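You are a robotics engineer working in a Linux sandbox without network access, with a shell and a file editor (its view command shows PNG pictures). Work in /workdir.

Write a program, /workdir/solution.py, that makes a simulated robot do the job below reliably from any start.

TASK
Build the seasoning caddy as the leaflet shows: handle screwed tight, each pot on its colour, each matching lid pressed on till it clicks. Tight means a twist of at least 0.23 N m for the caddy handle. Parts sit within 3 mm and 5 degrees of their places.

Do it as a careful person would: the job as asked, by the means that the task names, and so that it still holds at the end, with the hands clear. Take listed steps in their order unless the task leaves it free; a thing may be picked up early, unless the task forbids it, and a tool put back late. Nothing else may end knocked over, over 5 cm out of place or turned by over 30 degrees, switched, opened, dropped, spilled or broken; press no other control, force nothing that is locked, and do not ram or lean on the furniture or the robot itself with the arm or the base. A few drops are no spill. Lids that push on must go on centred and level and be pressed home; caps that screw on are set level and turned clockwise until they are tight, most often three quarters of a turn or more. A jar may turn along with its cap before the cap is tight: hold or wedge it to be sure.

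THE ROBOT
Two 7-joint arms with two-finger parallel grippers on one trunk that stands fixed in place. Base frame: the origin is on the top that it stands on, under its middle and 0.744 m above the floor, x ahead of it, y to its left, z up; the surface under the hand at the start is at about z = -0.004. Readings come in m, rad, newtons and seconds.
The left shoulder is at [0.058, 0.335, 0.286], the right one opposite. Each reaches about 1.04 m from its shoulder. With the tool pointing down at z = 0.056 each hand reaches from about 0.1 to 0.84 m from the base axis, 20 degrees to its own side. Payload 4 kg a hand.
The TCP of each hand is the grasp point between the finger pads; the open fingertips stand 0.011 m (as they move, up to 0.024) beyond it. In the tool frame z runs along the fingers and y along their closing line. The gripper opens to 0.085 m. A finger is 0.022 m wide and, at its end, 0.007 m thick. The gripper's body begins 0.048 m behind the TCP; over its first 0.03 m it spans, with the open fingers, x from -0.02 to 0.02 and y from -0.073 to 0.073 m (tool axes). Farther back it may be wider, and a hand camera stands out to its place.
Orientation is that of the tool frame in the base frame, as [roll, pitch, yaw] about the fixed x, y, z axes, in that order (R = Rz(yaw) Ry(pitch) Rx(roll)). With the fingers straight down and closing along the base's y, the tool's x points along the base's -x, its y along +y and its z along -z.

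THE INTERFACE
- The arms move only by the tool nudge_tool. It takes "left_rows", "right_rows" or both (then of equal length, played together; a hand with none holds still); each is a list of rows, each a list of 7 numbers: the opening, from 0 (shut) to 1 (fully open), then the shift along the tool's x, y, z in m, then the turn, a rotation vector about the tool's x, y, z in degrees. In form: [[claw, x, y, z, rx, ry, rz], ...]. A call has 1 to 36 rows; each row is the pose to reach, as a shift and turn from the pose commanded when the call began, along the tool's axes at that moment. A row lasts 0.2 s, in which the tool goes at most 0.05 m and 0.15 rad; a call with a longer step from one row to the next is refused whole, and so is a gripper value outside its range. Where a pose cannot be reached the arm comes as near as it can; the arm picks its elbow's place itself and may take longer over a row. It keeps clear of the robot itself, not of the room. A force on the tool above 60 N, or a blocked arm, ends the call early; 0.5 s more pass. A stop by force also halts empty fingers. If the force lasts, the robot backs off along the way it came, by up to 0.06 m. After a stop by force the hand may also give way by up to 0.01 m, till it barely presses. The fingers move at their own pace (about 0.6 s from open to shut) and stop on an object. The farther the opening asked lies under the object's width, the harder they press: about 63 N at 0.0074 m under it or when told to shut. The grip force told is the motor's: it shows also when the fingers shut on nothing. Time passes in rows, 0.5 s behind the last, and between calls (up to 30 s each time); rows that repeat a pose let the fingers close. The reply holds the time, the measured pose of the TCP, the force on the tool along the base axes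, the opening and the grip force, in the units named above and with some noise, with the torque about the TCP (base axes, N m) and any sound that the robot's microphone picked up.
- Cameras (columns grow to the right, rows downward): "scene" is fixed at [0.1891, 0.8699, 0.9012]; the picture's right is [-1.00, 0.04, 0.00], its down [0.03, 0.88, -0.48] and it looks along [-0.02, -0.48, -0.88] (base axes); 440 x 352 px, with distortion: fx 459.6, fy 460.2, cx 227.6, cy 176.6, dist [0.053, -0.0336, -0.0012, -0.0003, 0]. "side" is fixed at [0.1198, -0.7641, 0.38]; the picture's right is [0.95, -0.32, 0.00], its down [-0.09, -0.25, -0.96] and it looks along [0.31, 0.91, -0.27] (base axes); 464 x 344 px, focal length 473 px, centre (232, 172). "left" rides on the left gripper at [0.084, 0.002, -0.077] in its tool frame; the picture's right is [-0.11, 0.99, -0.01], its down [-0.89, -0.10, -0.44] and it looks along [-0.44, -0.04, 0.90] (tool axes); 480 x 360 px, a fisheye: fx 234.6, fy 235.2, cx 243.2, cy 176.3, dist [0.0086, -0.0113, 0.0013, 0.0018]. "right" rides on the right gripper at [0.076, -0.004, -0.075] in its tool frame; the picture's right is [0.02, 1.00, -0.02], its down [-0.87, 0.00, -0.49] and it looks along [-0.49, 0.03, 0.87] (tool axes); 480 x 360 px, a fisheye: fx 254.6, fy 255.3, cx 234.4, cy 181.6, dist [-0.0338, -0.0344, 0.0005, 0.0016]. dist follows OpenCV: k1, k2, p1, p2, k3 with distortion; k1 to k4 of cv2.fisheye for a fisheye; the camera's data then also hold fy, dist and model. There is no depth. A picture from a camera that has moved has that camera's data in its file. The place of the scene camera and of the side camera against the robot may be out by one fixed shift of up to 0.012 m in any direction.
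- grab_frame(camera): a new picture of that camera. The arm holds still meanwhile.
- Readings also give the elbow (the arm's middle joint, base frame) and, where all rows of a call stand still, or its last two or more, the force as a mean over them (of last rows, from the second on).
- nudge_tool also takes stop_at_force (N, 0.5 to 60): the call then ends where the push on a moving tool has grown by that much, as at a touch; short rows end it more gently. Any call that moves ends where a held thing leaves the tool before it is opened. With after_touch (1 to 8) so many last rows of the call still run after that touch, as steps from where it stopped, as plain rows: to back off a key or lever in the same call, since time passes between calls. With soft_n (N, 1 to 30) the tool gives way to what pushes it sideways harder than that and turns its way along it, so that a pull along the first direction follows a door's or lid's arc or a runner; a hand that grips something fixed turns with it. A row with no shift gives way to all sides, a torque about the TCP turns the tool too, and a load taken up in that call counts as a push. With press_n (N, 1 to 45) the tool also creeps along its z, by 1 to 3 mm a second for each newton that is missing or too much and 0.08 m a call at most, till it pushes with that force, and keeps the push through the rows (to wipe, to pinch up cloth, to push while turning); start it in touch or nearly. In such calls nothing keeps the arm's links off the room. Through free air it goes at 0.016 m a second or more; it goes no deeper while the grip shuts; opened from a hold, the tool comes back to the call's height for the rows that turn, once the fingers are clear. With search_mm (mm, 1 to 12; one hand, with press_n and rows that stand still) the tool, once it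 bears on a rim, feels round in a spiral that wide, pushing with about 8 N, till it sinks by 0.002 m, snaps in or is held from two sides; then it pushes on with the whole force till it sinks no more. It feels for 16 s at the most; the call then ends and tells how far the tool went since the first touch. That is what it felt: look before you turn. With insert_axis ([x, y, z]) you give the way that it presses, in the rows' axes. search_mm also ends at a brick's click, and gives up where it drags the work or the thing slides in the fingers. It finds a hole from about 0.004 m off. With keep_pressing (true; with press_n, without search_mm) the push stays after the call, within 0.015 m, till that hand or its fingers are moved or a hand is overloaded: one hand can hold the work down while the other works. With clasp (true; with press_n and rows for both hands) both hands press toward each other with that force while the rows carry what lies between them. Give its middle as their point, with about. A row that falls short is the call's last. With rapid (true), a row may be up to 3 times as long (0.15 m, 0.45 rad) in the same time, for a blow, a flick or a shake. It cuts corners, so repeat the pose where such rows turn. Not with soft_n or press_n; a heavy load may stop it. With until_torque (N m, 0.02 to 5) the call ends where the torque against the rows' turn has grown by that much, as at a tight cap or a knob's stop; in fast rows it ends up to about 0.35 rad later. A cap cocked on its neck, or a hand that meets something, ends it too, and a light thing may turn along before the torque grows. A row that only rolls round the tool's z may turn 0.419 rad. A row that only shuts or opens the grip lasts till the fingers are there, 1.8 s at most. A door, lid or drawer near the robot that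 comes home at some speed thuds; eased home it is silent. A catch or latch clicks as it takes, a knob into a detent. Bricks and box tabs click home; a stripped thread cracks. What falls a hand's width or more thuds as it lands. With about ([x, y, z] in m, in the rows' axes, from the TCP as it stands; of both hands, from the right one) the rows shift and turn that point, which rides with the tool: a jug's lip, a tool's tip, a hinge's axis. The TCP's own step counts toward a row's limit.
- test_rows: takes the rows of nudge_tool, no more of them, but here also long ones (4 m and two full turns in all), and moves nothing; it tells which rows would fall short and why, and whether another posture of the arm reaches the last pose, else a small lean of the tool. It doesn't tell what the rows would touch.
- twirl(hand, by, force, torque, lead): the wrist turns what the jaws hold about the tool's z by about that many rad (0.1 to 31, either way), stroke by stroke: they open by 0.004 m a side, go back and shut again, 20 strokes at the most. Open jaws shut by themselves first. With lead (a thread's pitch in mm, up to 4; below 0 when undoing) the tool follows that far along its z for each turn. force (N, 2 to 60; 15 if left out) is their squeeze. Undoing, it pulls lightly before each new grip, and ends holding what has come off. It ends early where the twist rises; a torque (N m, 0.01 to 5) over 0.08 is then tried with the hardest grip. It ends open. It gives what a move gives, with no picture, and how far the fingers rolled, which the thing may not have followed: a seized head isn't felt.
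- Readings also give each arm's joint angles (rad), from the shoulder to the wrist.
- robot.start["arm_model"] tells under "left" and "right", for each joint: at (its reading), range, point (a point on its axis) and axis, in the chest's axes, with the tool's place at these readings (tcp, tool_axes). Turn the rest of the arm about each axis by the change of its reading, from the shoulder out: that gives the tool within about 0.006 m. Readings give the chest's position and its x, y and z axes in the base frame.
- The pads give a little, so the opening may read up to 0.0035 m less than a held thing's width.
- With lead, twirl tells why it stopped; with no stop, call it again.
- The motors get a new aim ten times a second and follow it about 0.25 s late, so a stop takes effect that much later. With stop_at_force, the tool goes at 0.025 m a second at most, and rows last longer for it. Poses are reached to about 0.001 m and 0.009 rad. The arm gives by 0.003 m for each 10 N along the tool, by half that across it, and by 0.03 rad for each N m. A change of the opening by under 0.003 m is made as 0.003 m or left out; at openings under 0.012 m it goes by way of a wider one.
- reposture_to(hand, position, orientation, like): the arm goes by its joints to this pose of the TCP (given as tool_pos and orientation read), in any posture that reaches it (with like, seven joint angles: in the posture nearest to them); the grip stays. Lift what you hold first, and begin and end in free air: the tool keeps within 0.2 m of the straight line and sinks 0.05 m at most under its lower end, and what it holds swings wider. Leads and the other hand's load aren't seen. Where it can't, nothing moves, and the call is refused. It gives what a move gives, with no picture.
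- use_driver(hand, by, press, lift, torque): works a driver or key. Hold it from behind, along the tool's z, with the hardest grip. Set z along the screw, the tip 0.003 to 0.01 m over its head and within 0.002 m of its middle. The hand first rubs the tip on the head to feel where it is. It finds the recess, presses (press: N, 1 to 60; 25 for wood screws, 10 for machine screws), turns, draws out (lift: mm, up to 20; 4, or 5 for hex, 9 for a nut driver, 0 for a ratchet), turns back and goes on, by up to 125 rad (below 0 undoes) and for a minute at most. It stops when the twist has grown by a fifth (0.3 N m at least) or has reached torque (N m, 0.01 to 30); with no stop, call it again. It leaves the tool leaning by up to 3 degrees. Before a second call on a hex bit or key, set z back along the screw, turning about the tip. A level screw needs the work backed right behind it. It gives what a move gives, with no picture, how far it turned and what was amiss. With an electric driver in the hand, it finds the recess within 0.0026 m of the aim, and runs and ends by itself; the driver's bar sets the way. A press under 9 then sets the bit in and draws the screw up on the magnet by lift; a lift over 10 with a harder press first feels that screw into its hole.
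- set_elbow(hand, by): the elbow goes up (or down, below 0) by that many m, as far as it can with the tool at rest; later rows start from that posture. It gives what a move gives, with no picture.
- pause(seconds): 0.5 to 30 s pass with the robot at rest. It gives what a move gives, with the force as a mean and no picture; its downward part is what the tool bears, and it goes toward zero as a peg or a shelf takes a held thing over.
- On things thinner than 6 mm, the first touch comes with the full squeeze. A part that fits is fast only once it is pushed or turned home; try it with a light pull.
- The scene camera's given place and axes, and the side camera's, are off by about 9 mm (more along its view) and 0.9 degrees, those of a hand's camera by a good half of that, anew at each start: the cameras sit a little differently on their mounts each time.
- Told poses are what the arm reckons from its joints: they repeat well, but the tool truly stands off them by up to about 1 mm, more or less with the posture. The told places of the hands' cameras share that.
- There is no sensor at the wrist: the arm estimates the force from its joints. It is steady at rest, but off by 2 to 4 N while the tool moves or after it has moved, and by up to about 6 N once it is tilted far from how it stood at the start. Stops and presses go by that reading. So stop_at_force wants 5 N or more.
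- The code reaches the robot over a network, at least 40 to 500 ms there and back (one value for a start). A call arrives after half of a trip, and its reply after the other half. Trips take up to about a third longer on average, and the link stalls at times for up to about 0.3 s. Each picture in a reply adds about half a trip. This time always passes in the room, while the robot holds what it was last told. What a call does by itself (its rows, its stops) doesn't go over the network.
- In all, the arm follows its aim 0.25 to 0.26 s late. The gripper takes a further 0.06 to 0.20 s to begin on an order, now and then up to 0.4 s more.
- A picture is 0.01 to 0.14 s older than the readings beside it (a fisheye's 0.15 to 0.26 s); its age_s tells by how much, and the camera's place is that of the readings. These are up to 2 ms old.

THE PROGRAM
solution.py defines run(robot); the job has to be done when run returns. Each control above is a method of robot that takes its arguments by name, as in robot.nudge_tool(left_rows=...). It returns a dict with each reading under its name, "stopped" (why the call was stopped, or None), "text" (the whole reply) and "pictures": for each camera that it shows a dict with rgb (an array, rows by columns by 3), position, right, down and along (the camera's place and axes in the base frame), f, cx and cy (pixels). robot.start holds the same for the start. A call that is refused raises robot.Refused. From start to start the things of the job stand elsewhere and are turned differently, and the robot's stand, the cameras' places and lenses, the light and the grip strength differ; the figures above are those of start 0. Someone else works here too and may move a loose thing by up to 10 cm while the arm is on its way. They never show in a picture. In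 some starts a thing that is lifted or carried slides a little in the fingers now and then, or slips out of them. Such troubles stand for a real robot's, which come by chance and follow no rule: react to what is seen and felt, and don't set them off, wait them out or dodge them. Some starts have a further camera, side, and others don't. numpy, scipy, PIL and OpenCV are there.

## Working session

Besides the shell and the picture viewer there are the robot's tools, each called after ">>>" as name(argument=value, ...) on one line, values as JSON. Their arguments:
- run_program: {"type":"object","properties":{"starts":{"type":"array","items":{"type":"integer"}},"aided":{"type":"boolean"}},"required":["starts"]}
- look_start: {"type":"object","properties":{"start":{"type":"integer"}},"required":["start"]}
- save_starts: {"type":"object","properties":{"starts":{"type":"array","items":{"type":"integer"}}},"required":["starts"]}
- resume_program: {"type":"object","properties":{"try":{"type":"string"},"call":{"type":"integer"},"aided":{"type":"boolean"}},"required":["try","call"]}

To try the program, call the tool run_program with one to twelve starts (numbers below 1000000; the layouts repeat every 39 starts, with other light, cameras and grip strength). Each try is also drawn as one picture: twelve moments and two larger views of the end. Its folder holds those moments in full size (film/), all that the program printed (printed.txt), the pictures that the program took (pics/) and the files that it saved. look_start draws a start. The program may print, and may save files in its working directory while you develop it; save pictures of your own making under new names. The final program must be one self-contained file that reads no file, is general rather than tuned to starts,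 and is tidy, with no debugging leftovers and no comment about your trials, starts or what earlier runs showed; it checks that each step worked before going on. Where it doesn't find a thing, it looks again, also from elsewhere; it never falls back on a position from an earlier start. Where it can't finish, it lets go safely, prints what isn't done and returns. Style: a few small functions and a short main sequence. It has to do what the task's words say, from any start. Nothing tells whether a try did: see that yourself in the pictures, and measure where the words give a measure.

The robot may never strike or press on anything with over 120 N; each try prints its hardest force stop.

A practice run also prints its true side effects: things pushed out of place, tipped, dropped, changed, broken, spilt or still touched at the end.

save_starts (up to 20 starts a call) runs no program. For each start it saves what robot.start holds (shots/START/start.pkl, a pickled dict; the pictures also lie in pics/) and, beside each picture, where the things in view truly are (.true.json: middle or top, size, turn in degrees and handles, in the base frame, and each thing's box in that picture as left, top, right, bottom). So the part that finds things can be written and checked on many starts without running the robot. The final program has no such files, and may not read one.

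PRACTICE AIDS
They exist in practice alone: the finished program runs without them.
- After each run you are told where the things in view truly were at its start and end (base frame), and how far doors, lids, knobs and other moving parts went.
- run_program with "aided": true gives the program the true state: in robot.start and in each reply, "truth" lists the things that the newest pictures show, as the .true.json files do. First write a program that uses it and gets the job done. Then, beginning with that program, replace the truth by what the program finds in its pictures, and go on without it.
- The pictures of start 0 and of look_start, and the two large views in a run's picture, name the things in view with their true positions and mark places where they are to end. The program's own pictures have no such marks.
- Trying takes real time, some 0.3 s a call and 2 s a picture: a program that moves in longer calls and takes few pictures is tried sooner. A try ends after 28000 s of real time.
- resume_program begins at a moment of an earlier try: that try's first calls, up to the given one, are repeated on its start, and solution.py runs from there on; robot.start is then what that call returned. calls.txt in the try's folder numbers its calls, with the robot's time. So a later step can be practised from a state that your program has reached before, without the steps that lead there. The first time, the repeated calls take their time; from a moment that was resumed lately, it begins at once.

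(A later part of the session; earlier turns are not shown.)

```bash
cd /workdir && cat build.sh && ./build.sh final && wc -l solution.py && grep -n -i -E "DEV|dbg|note\(|spy|debug|truth|open\(|pickle|start [0-9]|trial" solution.py | head -30; awk 'length>120' solution.py | wc -l; python3 -m pyflakes solution.py 2>&1 | head
```

```text
#!/bin/bash
cd /workdir
if [ "$1" = final ]; then cat src/*.py | grep -v '# DEV$' > solution.py; else cat src/*.py $1 dev/spy.py > solution.py; fi
python3 -m py_compile solution.py && wc -l solution.py
1460 solution.py
1460 solution.py
0
python3.13: No module named pyflakes
```

```bash
cd /workdir && ls runs | tail -12 && ls runs/024_start111 && cat runs/024_start111/printed.txt && grep -n '^\*' runs/024_start111/dbg.txt | head -80
```

```text
023_start115
023_start116
023_start98
024_start111
024_start113
024_start125
024_start138
024_start141
024_start143
024_start148
024_start150
024_start151
calls.txt
dbg.txt
film
film.png
log.pkl
pics
printed.txt
solution.py
The spacer: something is in the fingers' way.
The handle: it is not where it was.
The caddy is built.
real 2561 cpu 178 MB 336
111:* calibrated base pic24 [ 0.247  -0.2122  0.0541] tilt0.0  0.001016
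112:* survey plate pic24 [ 0.3337 -0.5007  0.024 ] tilt0.0  0.95
113:* survey green lid pic24 [ 0.1646 -0.6047  0.015 ] tilt0.0  0.74
114:* survey red lid pic24 [ 0.3934 -0.2758  0.0257] tilt0.0  0.86
115:* survey yellow lid pic24 [ 0.4265 -0.1486  0.0225] tilt23.9  0.79
116:* survey white lid pic24 [0.1206 0.0166 0.0167] tilt0.0  0.7
117:* survey green pot pic24 [0.1421 0.1401 0.033 ] tilt0.0  0.59
118:* survey red pot pic24 [0.209  0.0198 0.0444] tilt0.0  0.71
119:* survey yellow pot pic24 [0.2605 0.144  0.0323] tilt0.0  0.61
120:* survey white pot pic24 [ 0.414  -0.0147  0.0433] tilt0.0  0.7
121:* survey handle pic24 [ 0.2017 -0.7521  0.0432] tilt32.2  0.33
122:* survey spacer pic24 [ 0.1367 -0.3931  0.0102] tilt116.0  0.22
133:* refind spacer pic26 [ 0.1358 -0.3928  0.0077] tilt58.1  0.087
134:* SOUGHT spacer pic26 [ 0.1356 -0.401   0.0078] tilt43.8  0.41
149:* refind spacer pic28 [ 0.136  -0.4016  0.0081] tilt42.5  0.07
150:* SOUGHT spacer pic28 [ 0.1296 -0.393   0.0132] tilt0.0  0.53
165:* refind spacer pic30 [ 0.1294 -0.393   0.0131] tilt0.0  0.28
166:* SOUGHT spacer pic30 [ 0.1294 -0.393   0.0131] tilt0.0  0.45
179:* refind spacer pic32 [ 0.1294 -0.393   0.0131] tilt0.0  0.55
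187:* approach spacer pic33 [ 0.1293 -0.3931  0.0132] tilt0.0  0.62
205:* refind spacer pic35 [ 0.1292 -0.3908  0.0125] tilt0.0  0.49
213:* approach spacer pic36 [ 0.1288 -0.3905  0.0125] tilt0.0  0.44
225:* in hand spacer pic37 [ 0.2482 -0.2077  0.2416] tilt17.5  0.57 foot moved [-1.   0.1 -0.7] [-0.  -0.1  0. ]
226:* caddy base pic37 [ 0.2469 -0.212   0.0541] tilt0.0  0.87
231:* in hand spacer pic38 [ 0.2474 -0.2123  0.1259] tilt0.1  0.76 foot moved [-0.1  0.1 -0.2] [-0.  0.  0.]
232:* caddy base pic38 [ 0.2472 -0.2124  0.0541] tilt0.0  0.87
251:* caddy base pic40 [ 0.2469 -0.2125  0.054 ] tilt0.0  0.88
252:* SEAT spacer pic40 [ 0.2473 -0.2121  0.0418] tilt0.4  0.49 [ 0.2  0.3 -1. ]
263:* refind plate pic42 [ 0.3337 -0.5007  0.024 ] tilt0.0  0.94
278:* caddy base pic44 [ 0.2468 -0.2118  0.0539] tilt0.0  0.88
286:* approach plate pic45 [ 0.3337 -0.5008  0.0242] tilt0.0  0.84
298:* in hand plate pic46 [ 0.247  -0.211   0.2407] tilt2.3  0.83 foot moved [-0.5  0.4 -0.6] [-0.3  0.2 -0.6]
299:* caddy base pic46 [ 0.2471 -0.2122  0.0539] tilt0.0  0.76
304:* in hand plate pic47 [ 0.2471 -0.2122  0.1239] tilt0.4  0.73 foot moved [ 0.1  0.1 -0. ] [ 0.2 -0.1 -0.1]
305:* caddy base pic47 [ 0.2466 -0.2115  0.0539] tilt0.0  0.78
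331:* caddy base pic49 [ 0.2466 -0.2117  0.0539] tilt0.0  0.84
332:* SEAT plate pic49 [ 0.2472 -0.211   0.0691] tilt0.5  0.83 [0.6 0.6 1. ]
346:* refind handle pic51 [ 0.2016 -0.7522  0.0431] tilt32.3  0.012
347:* SOUGHT handle pic51 [ 0.2531 -0.7879  0.0393] tilt36.1  0.36
359:* refind handle pic53 [ 0.2531 -0.7884  0.0401] tilt36.6  0.12
360:* SOUGHT handle pic53 [ 0.2505 -0.789   0.0363] tilt30.0  0.25
375:* refind handle pic55 [ 0.2505 -0.7893  0.0359] tilt27.7  0.11
376:* SOUGHT handle pic55 [ 0.1693 -0.7508  0.011 ] tilt75.5  0.22
390:* refind handle pic57 [ 0.1694 -0.7506  0.0106] tilt75.7  0.26
501:* caddy base pic81 [ 0.2469 -0.2122  0.0539] tilt0.0  0.84
502:* survey green lid pic81 [ 0.1644 -0.6045  0.0151] tilt0.0  0.79
503:* survey red lid pic81 [ 0.3934 -0.2758  0.0263] tilt0.0  0.85
504:* survey yellow lid pic81 [ 0.4267 -0.1486  0.0223] tilt23.7  0.8
505:* survey white lid pic81 [0.1204 0.0166 0.0167] tilt0.0  0.72
506:* survey green pot pic81 [0.1421 0.14   0.033 ] tilt0.0  0.58
507:* survey red pot pic81 [0.2089 0.0197 0.0444] tilt0.0  0.7
508:* survey yellow pot pic81 [0.2605 0.1439 0.0324] tilt0.0  0.63
509:* survey white pot pic81 [ 0.4139 -0.0146  0.0429] tilt0.0  0.68
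510:* survey handle pic81 [ 0.0875 -0.4192  0.0143] tilt85.8  0.48
521:* refind handle pic83 [ 0.0875 -0.4192  0.0139] tilt85.2  0.48
535:* caddy base pic85 [ 0.2466 -0.2128  0.0538] tilt0.0  0.8
543:* approach handle pic86 [ 0.0872 -0.4193  0.0136] tilt85.1  0.5
556:* in hand handle pic87 [ 0.2582 -0.2067  0.2167] tilt16.4  0.77 foot moved [ 0.1  0.8 -0.1] [-0.1 -0.1  0.1]
557:* caddy base pic87 [ 0.2474 -0.2126  0.0539] tilt0.0  0.77
562:* in hand handle pic88 [ 0.2474 -0.2126  0.1491] tilt0.1  0.75 foot moved [ 0.4 -0.1  0.2] [ 0.1 -0.1 -0.1]
563:* caddy base pic88 [ 0.2473 -0.2128  0.0539] tilt0.0  0.73
582:* caddy base pic90 [ 0.2467 -0.2127  0.0539] tilt0.0  0.79
583:* SEAT handle pic90 [ 0.2462 -0.2128  0.1229] tilt0.6  0.68 [-0.9 -0.   5.2]
598:* caddy base pic92 [ 0.2465 -0.2122  0.0539] tilt0.0  0.82
599:* twist plate pic92 [ 0.2469 -0.2117  0.0691] tilt0.5 
600:* twist base pic92 [ 0.247  -0.2122  0.0538] tilt0.0 
658:* caddy base pic94 [ 0.2473 -0.2145  0.0539] tilt0.0  0.81
659:* twist plate pic94 [ 0.2473 -0.214   0.0694] tilt0.5 
660:* twist base pic94 [ 0.2473 -0.2146  0.0539] tilt0.0 
720:* caddy base pic96 [ 0.2466 -0.2148  0.054 ] tilt0.0  0.81
721:* twist plate pic96 [ 0.2467 -0.2143  0.0695] tilt0.5 
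722:* twist base pic96 [ 0.2466 -0.2149  0.0539] tilt0.0 
746:* caddy base pic98 [ 0.2469 -0.2146  0.0539] tilt0.0  0.8
747:* SEAT handle pic98 [ 0.2463 -0.2144  0.1172] tilt0.1  0.76 [-0.6  0.1 -0.6]
769:* refind green pot pic100 [0.1421 0.1401 0.0333] tilt0.0  0.61
777:* approach green pot pic101 [0.1421 0.1404 0.0332] tilt0.0  0.62
789:* in hand green pot pic102 [ 0.2923 -0.1877  0.2278] tilt2.1  0.72 foot moved [-0.5  0.9 -0.3] [-0.  -0.2 -0. ]
790:* caddy base pic102 [ 0.2462 -0.215   0.0539] tilt0.0  0.78
795:* in hand green pot pic103 [ 0.2902 -0.1883  0.1068] tilt0.3  0.76 foot moved [-0.2  0.3 -0.1] [ 0.1 -0.2 -0. ]
796:* caddy base pic103 [ 0.2469 -0.2155  0.0539] tilt0.0  0.72
```

```bash
cd /workdir && sed -n 340,400p runs/024_start111/dbg.txt | cut -c1-200; cat solution.py | sed -n 1,420p
```

```text
   #292 pic 50 right
   #293 nudge r 2 t632 p[0.2683, -0.7471, 0.2602] q[-0.92, 0.46, 0.01, 1.45, 0.27, 1.32, -0.41] F[-1.1, -0.6, -1.3] T[0.1, 0.06, 0.07] w0.0853 g0.0  
   #294 repos r 0 t635 p[0.1829, -0.8117, 0.2598] q[-1.4, 0.61, 0.0, 1.19, -0.14, 1.52, 0.16] F[0.3, 0.7, 0.2] T[-0.02, 0.03, -0.09] w0.0853 g0.1  
   #295 nudge r 2 t636 p[0.1823, -0.8123, 0.2121] q[-1.42, 0.67, 0.0, 1.24, -0.16, 1.44, 0.2] F[-0.7, 1.8, -0.4] T[-0.17, -0.06, -0.12] w0.0853 g0.4  
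   #296 nudge r 1 t637 p[0.1824, -0.8121, 0.212] q[-1.42, 0.67, 0.0, 1.24, -0.16, 1.44, 0.2] F[-0.6, 1.7, -0.7] T[-0.15, -0.06, -0.13] w0.0853 g0.1  
   #297 pic 51 right
* refind handle pic51 [ 0.2016 -0.7522  0.0431] tilt32.3  0.012
* SOUGHT handle pic51 [ 0.2531 -0.7879  0.0393] tilt36.1  0.36
PLAN handle right 1.5 26.0 10.0 62.7 True
   #298 nudge r 2 t639 p[0.183, -0.8114, 0.2603] q[-1.4, 0.6, 0.02, 1.19, -0.14, 1.51, 0.17] F[-0.6, 0.3, 0.2] T[0.08, -0.13, -0.03] w0.0853 g0.1  
   #299 repos r 0 t646 p[0.227, -0.7419, 0.2598] q[-1.27, 0.25, -0.01, 1.76, -0.14, 0.96, 2.21] F[1.4, 1.2, -0.2] T[-0.17, 0.17, -0.1] w0.0853 g0.0  
   #300 nudge r 2 t647 p[0.2272, -0.7422, 0.2147] q[-1.3, 0.28, -0.02, 1.89, -0.19, 0.77, 2.28] F[-0.4, -0.2, 0.3] T[0.13, -0.12, -0.01] w0.0853 g0.0  
   #301 nudge r 1 t648 p[0.2271, -0.7421, 0.2149] q[-1.3, 0.28, -0.02, 1.89, -0.19, 0.76, 2.28] F[-0.3, -0.2, 0.4] T[0.13, -0.13, -0.01] w0.0853 g0.1  
   #302 pic 52 right
   #303 nudge r 2 t649 p[0.2267, -0.7425, 0.2604] q[-1.27, 0.25, -0.0, 1.75, -0.14, 0.96, 2.21] F[0.4, 0.6, -0.3] T[-0.07, -0.06, -0.09] w0.0853 g0.0  
   #304 repos r 0 t651 p[0.3441, -0.7738, 0.2599] q[-0.86, 0.73, 0.01, 1.0, 0.25, 1.64, 1.72] F[-0.6, -0.4, -0.8] T[-0.07, 0.15, -0.03] w0.0853 g0.1  
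   #305 nudge r 2 t652 p[0.3441, -0.7737, 0.2001] q[-0.8, 0.82, 0.03, 1.05, 0.3, 1.58, 1.66] F[-3.3, 0.6, -0.2] T[-0.2, -0.15, 0.15] w0.0853 g0.1  
   #306 nudge r 1 t653 p[0.3442, -0.7734, 0.1999] q[-0.81, 0.82, 0.03, 1.05, 0.3, 1.58, 1.66] F[-3.7, 0.8, -0.9] T[-0.23, -0.21, 0.1] w0.0853 g0.2  
   #307 pic 53 right
* refind handle pic53 [ 0.2531 -0.7884  0.0401] tilt36.6  0.12
* SOUGHT handle pic53 [ 0.2505 -0.789   0.0363] tilt30.0  0.25
PLAN handle right 1.3 20.0 10.0 62.7 True
   #308 nudge r 2 t656 p[0.3442, -0.7733, 0.2604] q[-0.86, 0.72, 0.0, 1.01, 0.25, 1.64, 1.72] F[-1.2, -2.1, -1.0] T[0.17, -0.03, -0.13] w0.0853 g0.0  
   #309 repos r 0 t660 p[0.2924, -0.76, 0.26] q[-0.96, 0.5, 0.03, 1.37, 0.16, 1.33, 0.38] F[-2.0, -0.5, 0.0] T[0.09, -0.27, 0.05] w0.0853 g0.1  
   #310 repos r 0 t665 p[0.2457, -0.7431, 0.2603] q[-1.09, 0.3, 0.02, 1.66, 0.07, 1.06, -1.0] F[-1.6, 0.5, -0.7] T[-0.16, -0.22, -0.05] w0.0853 g0.1  
   #311 repos r 0 t670 p[0.203, -0.7239, 0.26] q[-1.18, 0.13, 0.1, 1.92, -0.1, 0.83, -2.35] F[-1.4, 0.5, 1.6] T[0.03, -0.17, 0.06] w0.0853 g0.0  
   #312 nudge r 2 t671 p[0.2022, -0.7241, 0.2038] q[-1.21, 0.18, 0.09, 2.1, -0.2, 0.53, -2.24] F[-1.5, -1.0, -0.7] T[0.02, -0.27, 0.1] w0.0853 g0.0  
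   #313 nudge r 1 t671 p[0.2023, -0.7238, 0.204] q[-1.21, 0.18, 0.09, 2.1, -0.19, 0.53, -2.24] F[-1.3, -1.4, -0.6] T[0.08, -0.24, 0.08] w0.0853 g0.0  
   #314 pic 54 right
   #315 nudge r 2 t672 p[0.2029, -0.724, 0.2605] q[-1.15, 0.13, 0.13, 1.92, -0.11, 0.83, -2.34] F[0.0, -0.2, -0.6] T[0.05, -0.11, -0.07] w0.0853 g0.1  
   #316 repos r 0 t677 p[0.2599, -0.7743, 0.2596] q[-1.13, 0.44, -0.03, 1.45, 0.09, 1.22, -0.98] F[-0.5, 0.4, 0.3] T[0.01, -0.06, -0.09] w0.0853 g0.0  
   #317 repos r 0 t682 p[0.3262, -0.8203, 0.26] q[-0.98, 0.82, 0.01, 0.79, 0.16, 1.74, 0.46] F[-1.2, 0.6, -1.0] T[-0.07, -0.02, -0.09] w0.0853 g0.1  
   #318 nudge r 2 t683 p[0.3266, -0.8203, 0.203] q[-0.96, 0.9, 0.03, 0.83, 0.18, 1.69, 0.43] F[-1.1, -1.0, 0.0] T[0.06, -0.05, -0.18] w0.0853 g0.0  
   #319 nudge r 1 t684 p[0.3265, -0.8202, 0.2035] q[-0.96, 0.9, 0.02, 0.83, 0.18, 1.69, 0.43] F[-1.0, -0.8, -0.3] T[0.03, -0.07, -0.16] w0.0853 g0.1  
   #320 pic 55 right
* refind handle pic55 [ 0.2505 -0.7893  0.0359] tilt27.7  0.11
* SOUGHT handle pic55 [ 0.1693 -0.7508  0.011 ] tilt75.5  0.22
PLAN handle right 4.2 45.0 30.0 62.7 True
   #321 nudge r 2 t687 p[0.3257, -0.82, 0.2595] q[-0.98, 0.82, 0.01, 0.8, 0.15, 1.74, 0.46] F[-1.6, 1.0, 0.0] T[-0.1, -0.11, 0.0] w0.0853 g0.0  
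   #322 repos r 0 t690 p[0.2523, -0.734, 0.2603] q[-0.99, 0.34, -0.01, 1.62, 0.24, 1.15, 1.23] F[-0.9, 0.6, -0.3] T[-0.06, -0.08, 0.09] w0.0853 g0.0  
   #323 repos r 0 t693 p[0.1893, -0.6414, 0.2597] q[-0.96, -0.06, -0.05, 2.17, 0.41, 0.79, 2.03] F[-2.4, 0.2, 0.2] T[0.0, -0.3, 0.16] w0.0853 g0.0  
   #324 nudge r 2 t694 p[0.1894, -0.6417, 0.2003] q[-0.91, 0.04, -0.11, 2.39, 0.88, 0.56, 1.45] F[-1.8, -0.7, -0.3] T[0.06, -0.07, 0.2] w0.0853 g0.1  
   #325 nudge r 1 t695 p[0.1895, -0.6417, 0.2003] q[-0.91, 0.04, -0.11, 2.39, 0.88, 0.56, 1.45] F[-1.6, -0.9, 0.0] T[0.09, -0.06, 0.19] w0.0853 g0.0  
   #326 pic 56 right
   #327 nudge r 2 t696 p[0.1888, -0.6419, 0.2608] q[-0.96, -0.06, -0.04, 2.17, 0.42, 0.79, 2.02] F[0.0, -0.7, 1.2] T[0.08, 0.08, 0.06] w0.0853 g0.0  
   #328 repos r 0 t698 p[0.1861, -0.7287, 0.2602] q[-1.22, 0.3, 0.03, 1.66, 0.03, 1.18, 2.06] F[-0.7, 0.5, 0.3] T[-0.03, 0.02, 0.02] w0.0853 g0.1  
   #329 repos r 0 t701 p[0.1692, -0.8196, 0.2599] q[-1.41, 0.76, 0.02, 0.94, -0.12, 1.78, 2.09] F[-1.2, 1.3, -1.0] T[-0.04, -0.14, -0.19] w0.0853 g0.0  
   #330 nudge r 2 t702 p[0.1694, -0.82, 0.2096] q[-1.43, 0.86, 0.01, 0.94, -0.14, 1.76, 2.11] F[0.0, 0.4, -0.3] T[0.09, 0.04, -0.06] w0.0853 g0.3  
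   #331 nudge r 1 t702 p[0.1694, -0.8192, 0.2088] q[-1.43, 0.86, 0.01, 0.94, -0.14, 1.76, 2.11] F[-0.1, 0.9, -0.8] T[0.07, 0.07, -0.06] w0.0853 g0.0  
   #332 pic 57 right
* refind handle pic57 [ 0.1694 -0.7506  0.0106] tilt75.7  0.26
PLAN handle right 4.2 46.0 30.0 62.7 True
The handle: it is not where it was.
   #333 nudge r 2 t705 p[0.1699, -0.8194, 0.2601] q[-1.42, 0.76, 0.01, 0.94, -0.12, 1.77, 2.09] F[-0.9, 1.1, 0.5] T[-0.08, -0.23, -0.02] w0.0853 g0.1  
   #334 repos r 0 t711 p[0.0986, -0.6819, 0.2929] q[-1.54, 0.25, -0.03, 1.63, -0.06, 1.43, 0.26] F[-0.3, 0.0, 1.2] T[0.03, -0.03, 0.02] w0.0853 g0.0  
   #335 repos r 0 t717 p[0.0605, -0.5395, 0.3256] q[-1.52, -0.24, 0.04, 2.0, 0.01, 1.38, -1.58] F[0.0, 0.1, 0.5] T[0.03, -0.09, -0.05] w0.0853 g0.0  
   #336 repos l 0 t721 p[0.3021, 0.157, 0.3035] q[0.46, 0.0, -0.13, 1.87, -0.02, 1.28, -0.52] F[-0.1, 2.5, 0.1] T[-0.47, 0.13, -0.07] w0.0853 g0.1  
   #337 repos l 0 t725 p[0.3161, -0.0165, 0.2812] q[0.86, 0.33, -0.05, 1.54, -0.03, 1.28, 0.54] F[0.4, 2.1, 2.1] T[-0.43, 0.11, -0.05] w0.0853 g0.0  
   #338 repos l 0 t728 p[0.2438, -0.2186, 0.2596] q[1.19, 0.71, -0.05, 0.97, -0.03, 1.48, 1.6] F[0.6, -0.1, 0.6] T[0.01, -0.04, 0.12] w0.0853 g0.0  
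   #339 nudge l 2 t729 p[0.243, -0.2185, 0.2121] q[1.17, 0.74, -0.07, 1.08, -0.04, 1.35, 1.61] F[0.5, 0.6, 1.3] T[-0.16, 0.04, 0.06] w0.0853 g0.1  
   #340 nudge l 1 t730 p[0.2429, -0.2183, 0.2126] q[1.17, 0.74, -0.07, 1.08, -0.04, 1.35, 1.61] F[0.3, 0.5, 1.5] T[-0.15, 0.0, 0.05] w0.0853 g0.0  
"""Builds the seasoning caddy: spacer, plate, handle, then the pots and their lids."""
import collections
import contextlib
import copy
import functools
import itertools
import re

import cv2
import numpy as np
from scipy import ndimage, spatial
from scipy.spatial.transform import Rotation

MM = 0.001
X, Y, Z = np.eye(3)
DOWN = np.diag([-1.0, 1.0, -1.0, 1.0])


class Trouble(Exception):
    """A step did not work out."""


class Missing(Trouble):
    """A part has to be looked for."""


class Blocked(Trouble):
    """An arm cannot go where it should."""


# ---------------------------------------------------------------- poses (4 x 4 matrices, singly or stacked)

def norm(v):
    return np.sqrt(np.einsum("...i,...i", v, v))


def unit(v):
    return v / (norm(v)[..., None] + 1e-12)


def rigid(offset, rotvec):
    offset, rotvec = np.broadcast_arrays(offset, rotvec)
    pose = np.tile(np.eye(4), offset.shape[:-1] + (1, 1))
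    pose[..., :3, :3] = Rotation.from_rotvec(rotvec.reshape(-1, 3) * 1.0).as_matrix().reshape(offset.shape + (3,))
    pose[..., :3, 3] = offset
    return pose


def shift(offset):
    return rigid(offset, np.zeros(3))


def turn(axis, degrees):
    return rigid(np.zeros(3), np.radians(degrees)[..., None] * axis)


def about(point, motion):
    return shift(point) @ motion @ shift(-point)


def inv(pose):
    return np.linalg.inv(pose)


def origin(pose):
    return pose[..., :3, 3]


def axis_of(pose):
    return pose[..., :3, 2]


def rotated(pose, vectors):
    return vectors @ np.swapaxes(pose[..., :3, :3], -1, -2)


def placed(pose, points):
    return rotated(pose, points) + pose[..., None, :3, 3]


def rotvec_of(pose):
    return Rotation.from_matrix(pose[..., :3, :3]).as_rotvec()


def angle(a, b):
    return np.degrees(np.arctan2(norm(np.cross(a, b)), np.sum(a * b, -1)))


def swing(a, b):
    """The shortest turn that takes direction a to direction b."""
    return turn(unit(np.cross(a, b)), angle(a, b))


def heading(v):
    return np.degrees(np.arctan2(v[..., 1], v[..., 0]))


def compass(degrees):
    return turn(Z, degrees)[..., :3, 0]


def wrap(degrees, period=360):
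    return (degrees + period / 2) % period - period / 2


def grid(*values):
    return [g.ravel() for g in np.meshgrid(*values, indexing="ij")]


# ---------------------------------------------------------------- the arms

FULL_OPENING = 0.085
CLEAR_HEIGHT, TRAVEL_HEIGHT = 0.195, 0.26
ROOM = np.array([0.37, 0.64, 1])  # the free space ahead of the caddy, to its left and above it


def yaw_of(tool):
    return heading((swing(axis_of(tool), -Z) @ tool @ DOWN)[..., :3, 0])


def lifted(pose):
    return shift((TRAVEL_HEIGHT - origin(pose)).clip(0) * Z) @ pose


class Arm:
    def __init__(self, robot, name):
        self.robot, self.name = robot, name
        self.side = 1 if name == "left" else -1
        model = robot.start["arm_model"][name]
        joints = np.array(model["point"] + [model["tcp"]]) + robot.start["chest position"]
        self.shoulder = np.r_[joints[0, :2], joints[1, 2]]
        self.upper, self.fore, self.hand = norm(np.diff(joints[1::2], axis=0))
        self.limits = np.array(model["range"]).T
        self.pose = self.load = self.site = None
        self.read(robot.start)
        self.aim, self.opening = self.pose, min(self.width, FULL_OPENING)
        self.mount = inv(self.pose) @ camera_pose(robot.start["pictures"][name])
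        self.mount_error = np.eye(4)
        self.palette = dict(zip(COLOURS + ("wood",), TINTS))

    def read(self, reply):
        """Takes in the readings. The part in the fingers goes along with the hand."""
        value, before = lambda key: np.array(reply[f"{self.name}_{key}"]), self.pose
        self.pose = rigid(value("tool_pos"), Rotation.from_euler("xyz", value("orientation")).as_rotvec())
        self.force, self.twist = value("contact_force"), value("ft_torque")[2]
        self.width, self.pinch = float(value("gripper_width")), float(value("grasp_force"))
        if reply.get("stopped") or "out of reach" in reply["text"]:
            self.aim = self.pose
        if self.load:
            self.load.pose = self.pose @ inv(before) @ self.load.pose
            self.load.clicked |= bool(re.search("heard.*(snap|click)", reply["text"]))
            if self.width < self.opening + 0.001 or "left the tool" in reply["text"]:
                self.load = None
                raise Trouble("it slipped out of the fingers")
        return reply

    def wrist(self, pose):
        return origin(pose) - self.hand * axis_of(pose) - self.shoulder

    def overhead(self, pose):
        """The pose lifted to the travel height, made more upright, and drawn off the wall and the arm's column."""
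        out, lift = (origin(pose) - self.shoulder) * (X + Y), origin(lifted(pose) - pose)
        upright = about(origin(pose), swing(axis_of(pose), axis_of(pose) - 5 * lift))
        back = (self.site + ROOM - 0.12 - origin(pose)).clip(None, 0) * X
        return shift(lift + back + unit(out) * (0.2 - norm(out)[..., None]).clip(0)) @ upright @ pose

    def posture(self, poses):
        """Joint angles with the elbow up, for a stack of tool poses."""
        wrist = self.wrist(poses)
        cosine = (norm(wrist) ** 2 - self.upper ** 2 - self.fore ** 2) / (2 * self.upper * self.fore)
        elbow = np.arccos(np.clip(cosine, -1, 1))
        pitch = np.radians(angle(Z, wrist)) - np.arctan2(np.sin(elbow), self.upper / self.fore + np.cos(elbow))
        rest = inv(turn(Z, heading(wrist)) @ turn(Y, np.degrees(pitch + elbow))) @ poses @ turn(Z, 180)
        roll = wrap(heading(axis_of(rest)), 180)
        rest = turn(Z, -roll) @ rest
        bend, twist = np.arctan2(rest[..., 0, 2], rest[..., 2, 2]), np.arctan2(rest[..., 1, 0], rest[..., 1, 1])
        return np.stack([-self.side * np.radians(heading(wrist)), pitch, 0 * pitch, elbow,
                         self.side * np.radians(roll), bend, self.side * twist], -1)

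    def reaches(self, poses):
        """Which poses, also when lifted, keep the wrist bent down, the joints off their stops and the hand clear."""
        poses = np.array([poses, lifted(poses), self.overhead(poses)])
        angles = self.posture(poses)
        low, high = self.limits + [[.1, .1, .1, .4, .1, .1, .25], [-.1, -.1, -.1, -.02, -.1, -.1, -.25]]
        low[4:6], high[4] = (-1.4, 0.2), 1.4
        hand = placed(poses, np.outer([-0.05, -0.15, -self.hand], Z))[..., :2]
        clear = norm(hand - self.shoulder[:2]) > [.09, .12, .19]
        clear &= norm(hand - self.shoulder[:2] * [1, -1]) > [.15, .18, .21]
        indoors = placed(poses, HAND_CORNERS).max(2) < self.site + ROOM
        return np.dstack([angles > low, angles < high, clear, indoors]).all((0, 2))

    def call(self, control, **arguments):
        try:
            return self.read(getattr(self.robot, control)(**arguments))
        except self.robot.Refused as refusal:
            self.aim = self.pose
            raise Blocked(f"the {self.name} arm cannot go there") from refusal

    def follow(self, poses, **options):
        """Goes through the poses, one a row. Tells whether a touch ended the move."""
        for first in range(0, len(poses), 33):
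            chunk = np.array(poses[first:first + 33])
            steps, self.aim = inv(self.aim) @ chunk, chunk[-1]
            rows = np.c_[np.full(len(steps), self.opening / FULL_OPENING), origin(steps), np.degrees(rotvec_of(steps))]
            reply = self.call("nudge_tool", **{self.name + "_rows": rows.round(6).tolist()}, **options)
            if "out of reach" in reply["text"] or reply["stopped"] and not options:
                raise Blocked(f"the {self.name} arm stopped short")
            if reply["stopped"]:
                return True
        return False

    def move(self, goal, step=0.04, **options):
        """Goes straight to the goal."""
        way = inv(self.aim) @ goal
        if np.allclose(way, np.eye(4), atol=1e-4):
            return False
        rows = int(max(norm(origin(way)) / step, norm(rotvec_of(way)) / 0.09)) + 1
        part = np.arange(1, rows + 1)[:, None] / rows
        return self.follow(self.aim @ rigid(part * origin(way), part * rotvec_of(way)), **options)

    def route(self, goal, rows):
        """Poses on the way to the goal that stay off the arm's own column and the end stop of its wrist."""
        ends = np.array([self.aim, goal])
        part = np.arange(rows + 1) / rows
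        blend = lambda pair: pair[0] + np.multiply.outer(part, pair[1] - pair[0])
        reach = origin(ends) - self.shoulder
        radius = np.maximum(norm(blend(reach)[:, :2]), min(0.3, *norm(reach[:, :2])))
        leans = swing(-Z, blend(axis_of(turn(Z, -heading(reach)) @ ends))) @ DOWN
        bearings = shift(self.shoulder) @ turn(Z, blend(heading(reach)))
        poses = bearings @ shift(np.outer(radius, X) + blend(reach) * Z) @ leans
        return poses @ turn(Z, self.side * np.degrees(blend(self.posture(ends)) - self.posture(poses))[:, 6])

    def legs(self, goal, metres, radians):
        """The route, in steps that are no longer than this."""
        route = self.route(goal, 50)
        steps = inv(route[:-1]) @ route[1:]
        count = 50 * max(norm(origin(steps) / metres).max(), norm(rotvec_of(steps) / radians).max())
        return self.route(goal, int(count) + 1)[1:]

    def rise(self):
        """Goes up to the travel height; where that is barred, with a step toward the open middle of the table."""
        for aside in (0, 0.04, 0.08):
            if origin(self.aim)[2] < TRAVEL_HEIGHT - 0.005:
                start = shift(aside * unit((0.35 * X + self.shoulder / 3 - origin(self.aim)) * (X + Y))) @ self.aim
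                with contextlib.suppress(Blocked):
                    if origin(start)[2] < CLEAR_HEIGHT:
                        self.move(lifted(start))
                    self.move(self.overhead(start))

    def descend(self, goal):
        """Goes down to the goal. With a load, or in among the parts: plumb and slowly, giving up at a touch."""
        if origin(goal)[2] > CLEAR_HEIGHT and not self.load:
            return self.move(goal)
        self.move(shift(origin(self.aim - goal) * Z) @ goal)
        if self.move(goal, stop_at_force=20):
            raise Blocked(f"something is in the {self.name} hand's way")

    def travel(self, goal):
        """Goes up, across with the elbow up, and down to the goal."""
        self.rise()
        for via in self.legs(self.overhead(goal), 0.3, (0.7, 0.7, 2.5)):
            try:
                self.aim = via
                self.call("reposture_to", hand=self.name, position=origin(via).tolist(),
                          orientation=Rotation.from_matrix(via[:3, :3]).as_euler("xyz").tolist(),
                          like=self.posture(via).tolist())
            except Blocked:
                self.follow(self.legs(via, 0.044, 0.09))
        if origin(goal)[2] < TRAVEL_HEIGHT:
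            self.descend(goal)

    def grip(self, opening):
        self.opening, self.load = np.clip(opening, 0, FULL_OPENING), None
        self.follow([self.aim])

    def squeeze(self, part, by=0.005):
        """Shuts the fingers on the part, farther where that gives only a weak grip."""
        self.grip(part.width() - by)
        if abs(self.width - part.width() + 0.001) > 0.003:
            raise Trouble("the fingers missed it")
        if self.pinch < 30:
            self.grip(self.opening - 0.005)
        self.load = part

    def touch(self, goal, step=0.002):
        """Feels its way down to the goal. Tells whether it met something."""
        idle = self.force
        met = self.move(goal, step, stop_at_force=8)
        self.ease(idle)
        return met

    def pressing(self, newtons):
        return {"press_n": newtons, "insert_axis": rotated(inv(self.aim), -Z).round(4).tolist()}

    def press(self, newtons, **options):
        idle = self.force
        self.follow([self.aim] * 10, **self.pressing(newtons), **options)
        self.ease(idle)
        self.aim = self.pose

    def screw(self, turns, limit):
        """Presses down and makes the turns, or stops where the twist reaches the limit. Returns the last twist."""
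        idle, pressing = self.force, self.pressing(min(max(0.5 * self.pinch, 16), 30))
        self.follow([self.aim] * 6, **pressing)
        twist = limit if self.follow(turns @ self.aim, **pressing, until_torque=limit) else self.twist
        self.ease(idle)
        return twist

    def ease(self, idle):
        """Backs off upward until the force is about the idle one again."""
        for _ in range(3):
            if self.force[2] - idle[2] > 4:
                self.move(shift(0.0004 * (self.force - idle) * Z) @ self.aim, 0.005)
        self.aim = shift(origin(self.pose - self.aim) * Z) @ self.aim

    def look(self):
        self.follow([self.aim])
        return View(self, self.robot.grab_frame(camera=self.name)["pictures"][self.name])


def camera_pose(picture):
    pose = np.eye(4)
    pose[:3] = np.array([picture[key] for key in ("right", "down", "along", "position")]).T
    return rigid(origin(pose), rotvec_of(pose))


# ---------------------------------------------------------------- the parts (mm) and the gripper (m)

COLOURS = ("green", "red", "yellow", "white")
TINTS = (-0.5, -0.45), (1, -0.1), (0.3, -1), (0.05, -0.05), (0.3, -0.2)
WELLS = 36.1 * np.array([[1, 1, 0], [-1, 1, 0], [-1, -1, 0], [1, -1, 0]])
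WELL_RADIUS, DISC_RADIUS, WELL_FLOOR = 26.3, 21.2, 14.3
Grip = collections.namedtuple("Grip", "height width endwise")


def circle(radius, centre):
    out = compass(np.linspace(0, 360, int(2 * radius) + 8, endpoint=False))
    return centre + radius * out, np.cross(Z, out)


def line(start, end):
    count = int(norm(end - start) / 3) + 1
    return start + np.outer((np.arange(count) + 0.5) / count, end - start), np.tile(unit(end - start), (count, 1))


def joined(curves):
    return [np.vstack(side) for side in zip(*curves)]


class Shape:
    """A turned body.

    profile, rings, floor: its outside, the circles that show on it and the floor inside it, as (radius, height)
    slab: a square foot with four holes, as (half its width, its thickness, the height of the holes' floor)
    grips: the heights at which it can be held, besides by its ends; it is put on by the first
    lying: the tilts, besides upright, at which it may be set down
    seat, entry: the height of its foot in the caddy, and how far above that it meets its rod, hole or pot
    """

    def __init__(self, profile, rings=(), floor=None, slab=None, grips=(0,), lying=(88,), seat=0, entry=0):
        self.profile, self.floor, self.slab = np.array(profile, float), floor, slab
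        self.lying, self.seat, self.entry = lying, seat, entry
        self.height, self.radius = self.profile[-1, 1], slab[0] * 2 ** 0.5 if slab else self.profile[:, 0].max()
        self.grips = [Grip(height, 2 * self.radius_at(height), False) for height in grips]
        self.grips += [Grip(self.height / 2, self.height, True)] * (not slab)
        self.marks = [circle(radius, height * Z) for radius, height in rings]
        self.creases = [circle(radius, height * Z) for radius, height in profile]
        if slab:
            for level in (0 * Z, slab[1] * Z):
                corners = np.sign(WELLS) * slab[0] + level
                self.creases += [line(corners[i - 1], corners[i]) for i in range(4)]
                self.creases += [circle(WELL_RADIUS, well + level) for well in WELLS if level[2] > slab[2]]
            self.marks += [circle(DISC_RADIUS, well + slab[2] * Z) for well in WELLS if slab[2] > 0]
        heights = np.arange(1, self.height, 3.0)
        sides = [circle(self.radius_at(height), height * Z) for height in heights]
        self.skin = joined(self.creases + sides)[0]
        self.sketches = np.array([self.sketch(slant, joined(sides)[0]) for slant in range(3, 184, 6)], np.float32)

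    def radius_at(self, height):
        return np.interp(height, self.profile[:, 1], self.profile[:, 0])

    def gap(self, points):
        """About how far the points lie outside the body."""
        x, y, z = np.moveaxis(points, -1, 0)
        gap = np.maximum(np.hypot(x, y) - self.radius_at(z), z - self.height)
        if self.slab:
            half, thickness, floor = self.slab
            hole = np.minimum(WELL_RADIUS - np.hypot(abs(x) - WELLS[0, 0], abs(y) - WELLS[0, 0]), z - floor)
            gap = np.minimum(gap, np.max([abs(x) - half, abs(y) - half, z - thickness, hole], 0))
        return np.maximum(gap, -z)

    def outline(self, eye):
        """Points and directions of the silhouette and of the marks that show from the eye."""
        flanks = []
        for (r0, z0), (r1, z1) in zip(self.profile, self.profile[1:]):
            cosine = (r0 + (r1 - r0) * (eye[2] - z0) / (z1 - z0)) / (norm(eye[:2]) + 1e-9)
            if abs(cosine) < 1:
                for out in compass(heading(eye) + np.degrees(np.arccos(cosine)) * np.array([-1, 1])):
                    flanks.append(line(r0 * out + z0 * Z, r1 * out + z1 * Z))
        points, ways = joined(self.marks + self.creases + flanks)
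        rays = unit(eye - points)[:, None] * np.geomspace(0.7, 70, 30)[:, None]
        shown = self.gap(points[:, None] - rays).min(1) > -0.2
        shown[:sum(len(mark[0]) for mark in self.marks)] = True
        shown &= self.gap(points[:, None] + rays).min(1) > -0.2
        curves = [(points[shown], ways[shown])]
        if self.floor and eye[2] > self.height:
            radius, height = self.floor
            points, ways = circle(radius, height * Z)
            shown = norm((points + (eye - points) * (self.height - height) / (eye[2] - height))[:, :2]) < radius - 1
            curves.append((points[shown], ways[shown]))
        return joined(curves)

    def sketch(self, slant, sides):
        """A few points of the outline, the same a little farther along it, and of the surface, seen at a slant."""
        sight = turn(Y, slant)[:3, 2]
        points, ways = self.outline(self.height / 2 * Z + 350 * sight)
        facing = self.gap(sides[:, None] + np.outer([3, 6, 12, 24, 48], sight)).min(1)
        spread = lambda items: items[np.linspace(0, len(items) - 1, 40).astype(int)]
        return spread(points), spread(points + ways), spread(sides[facing >= 0.6 * facing.max() - 1e-6])
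```

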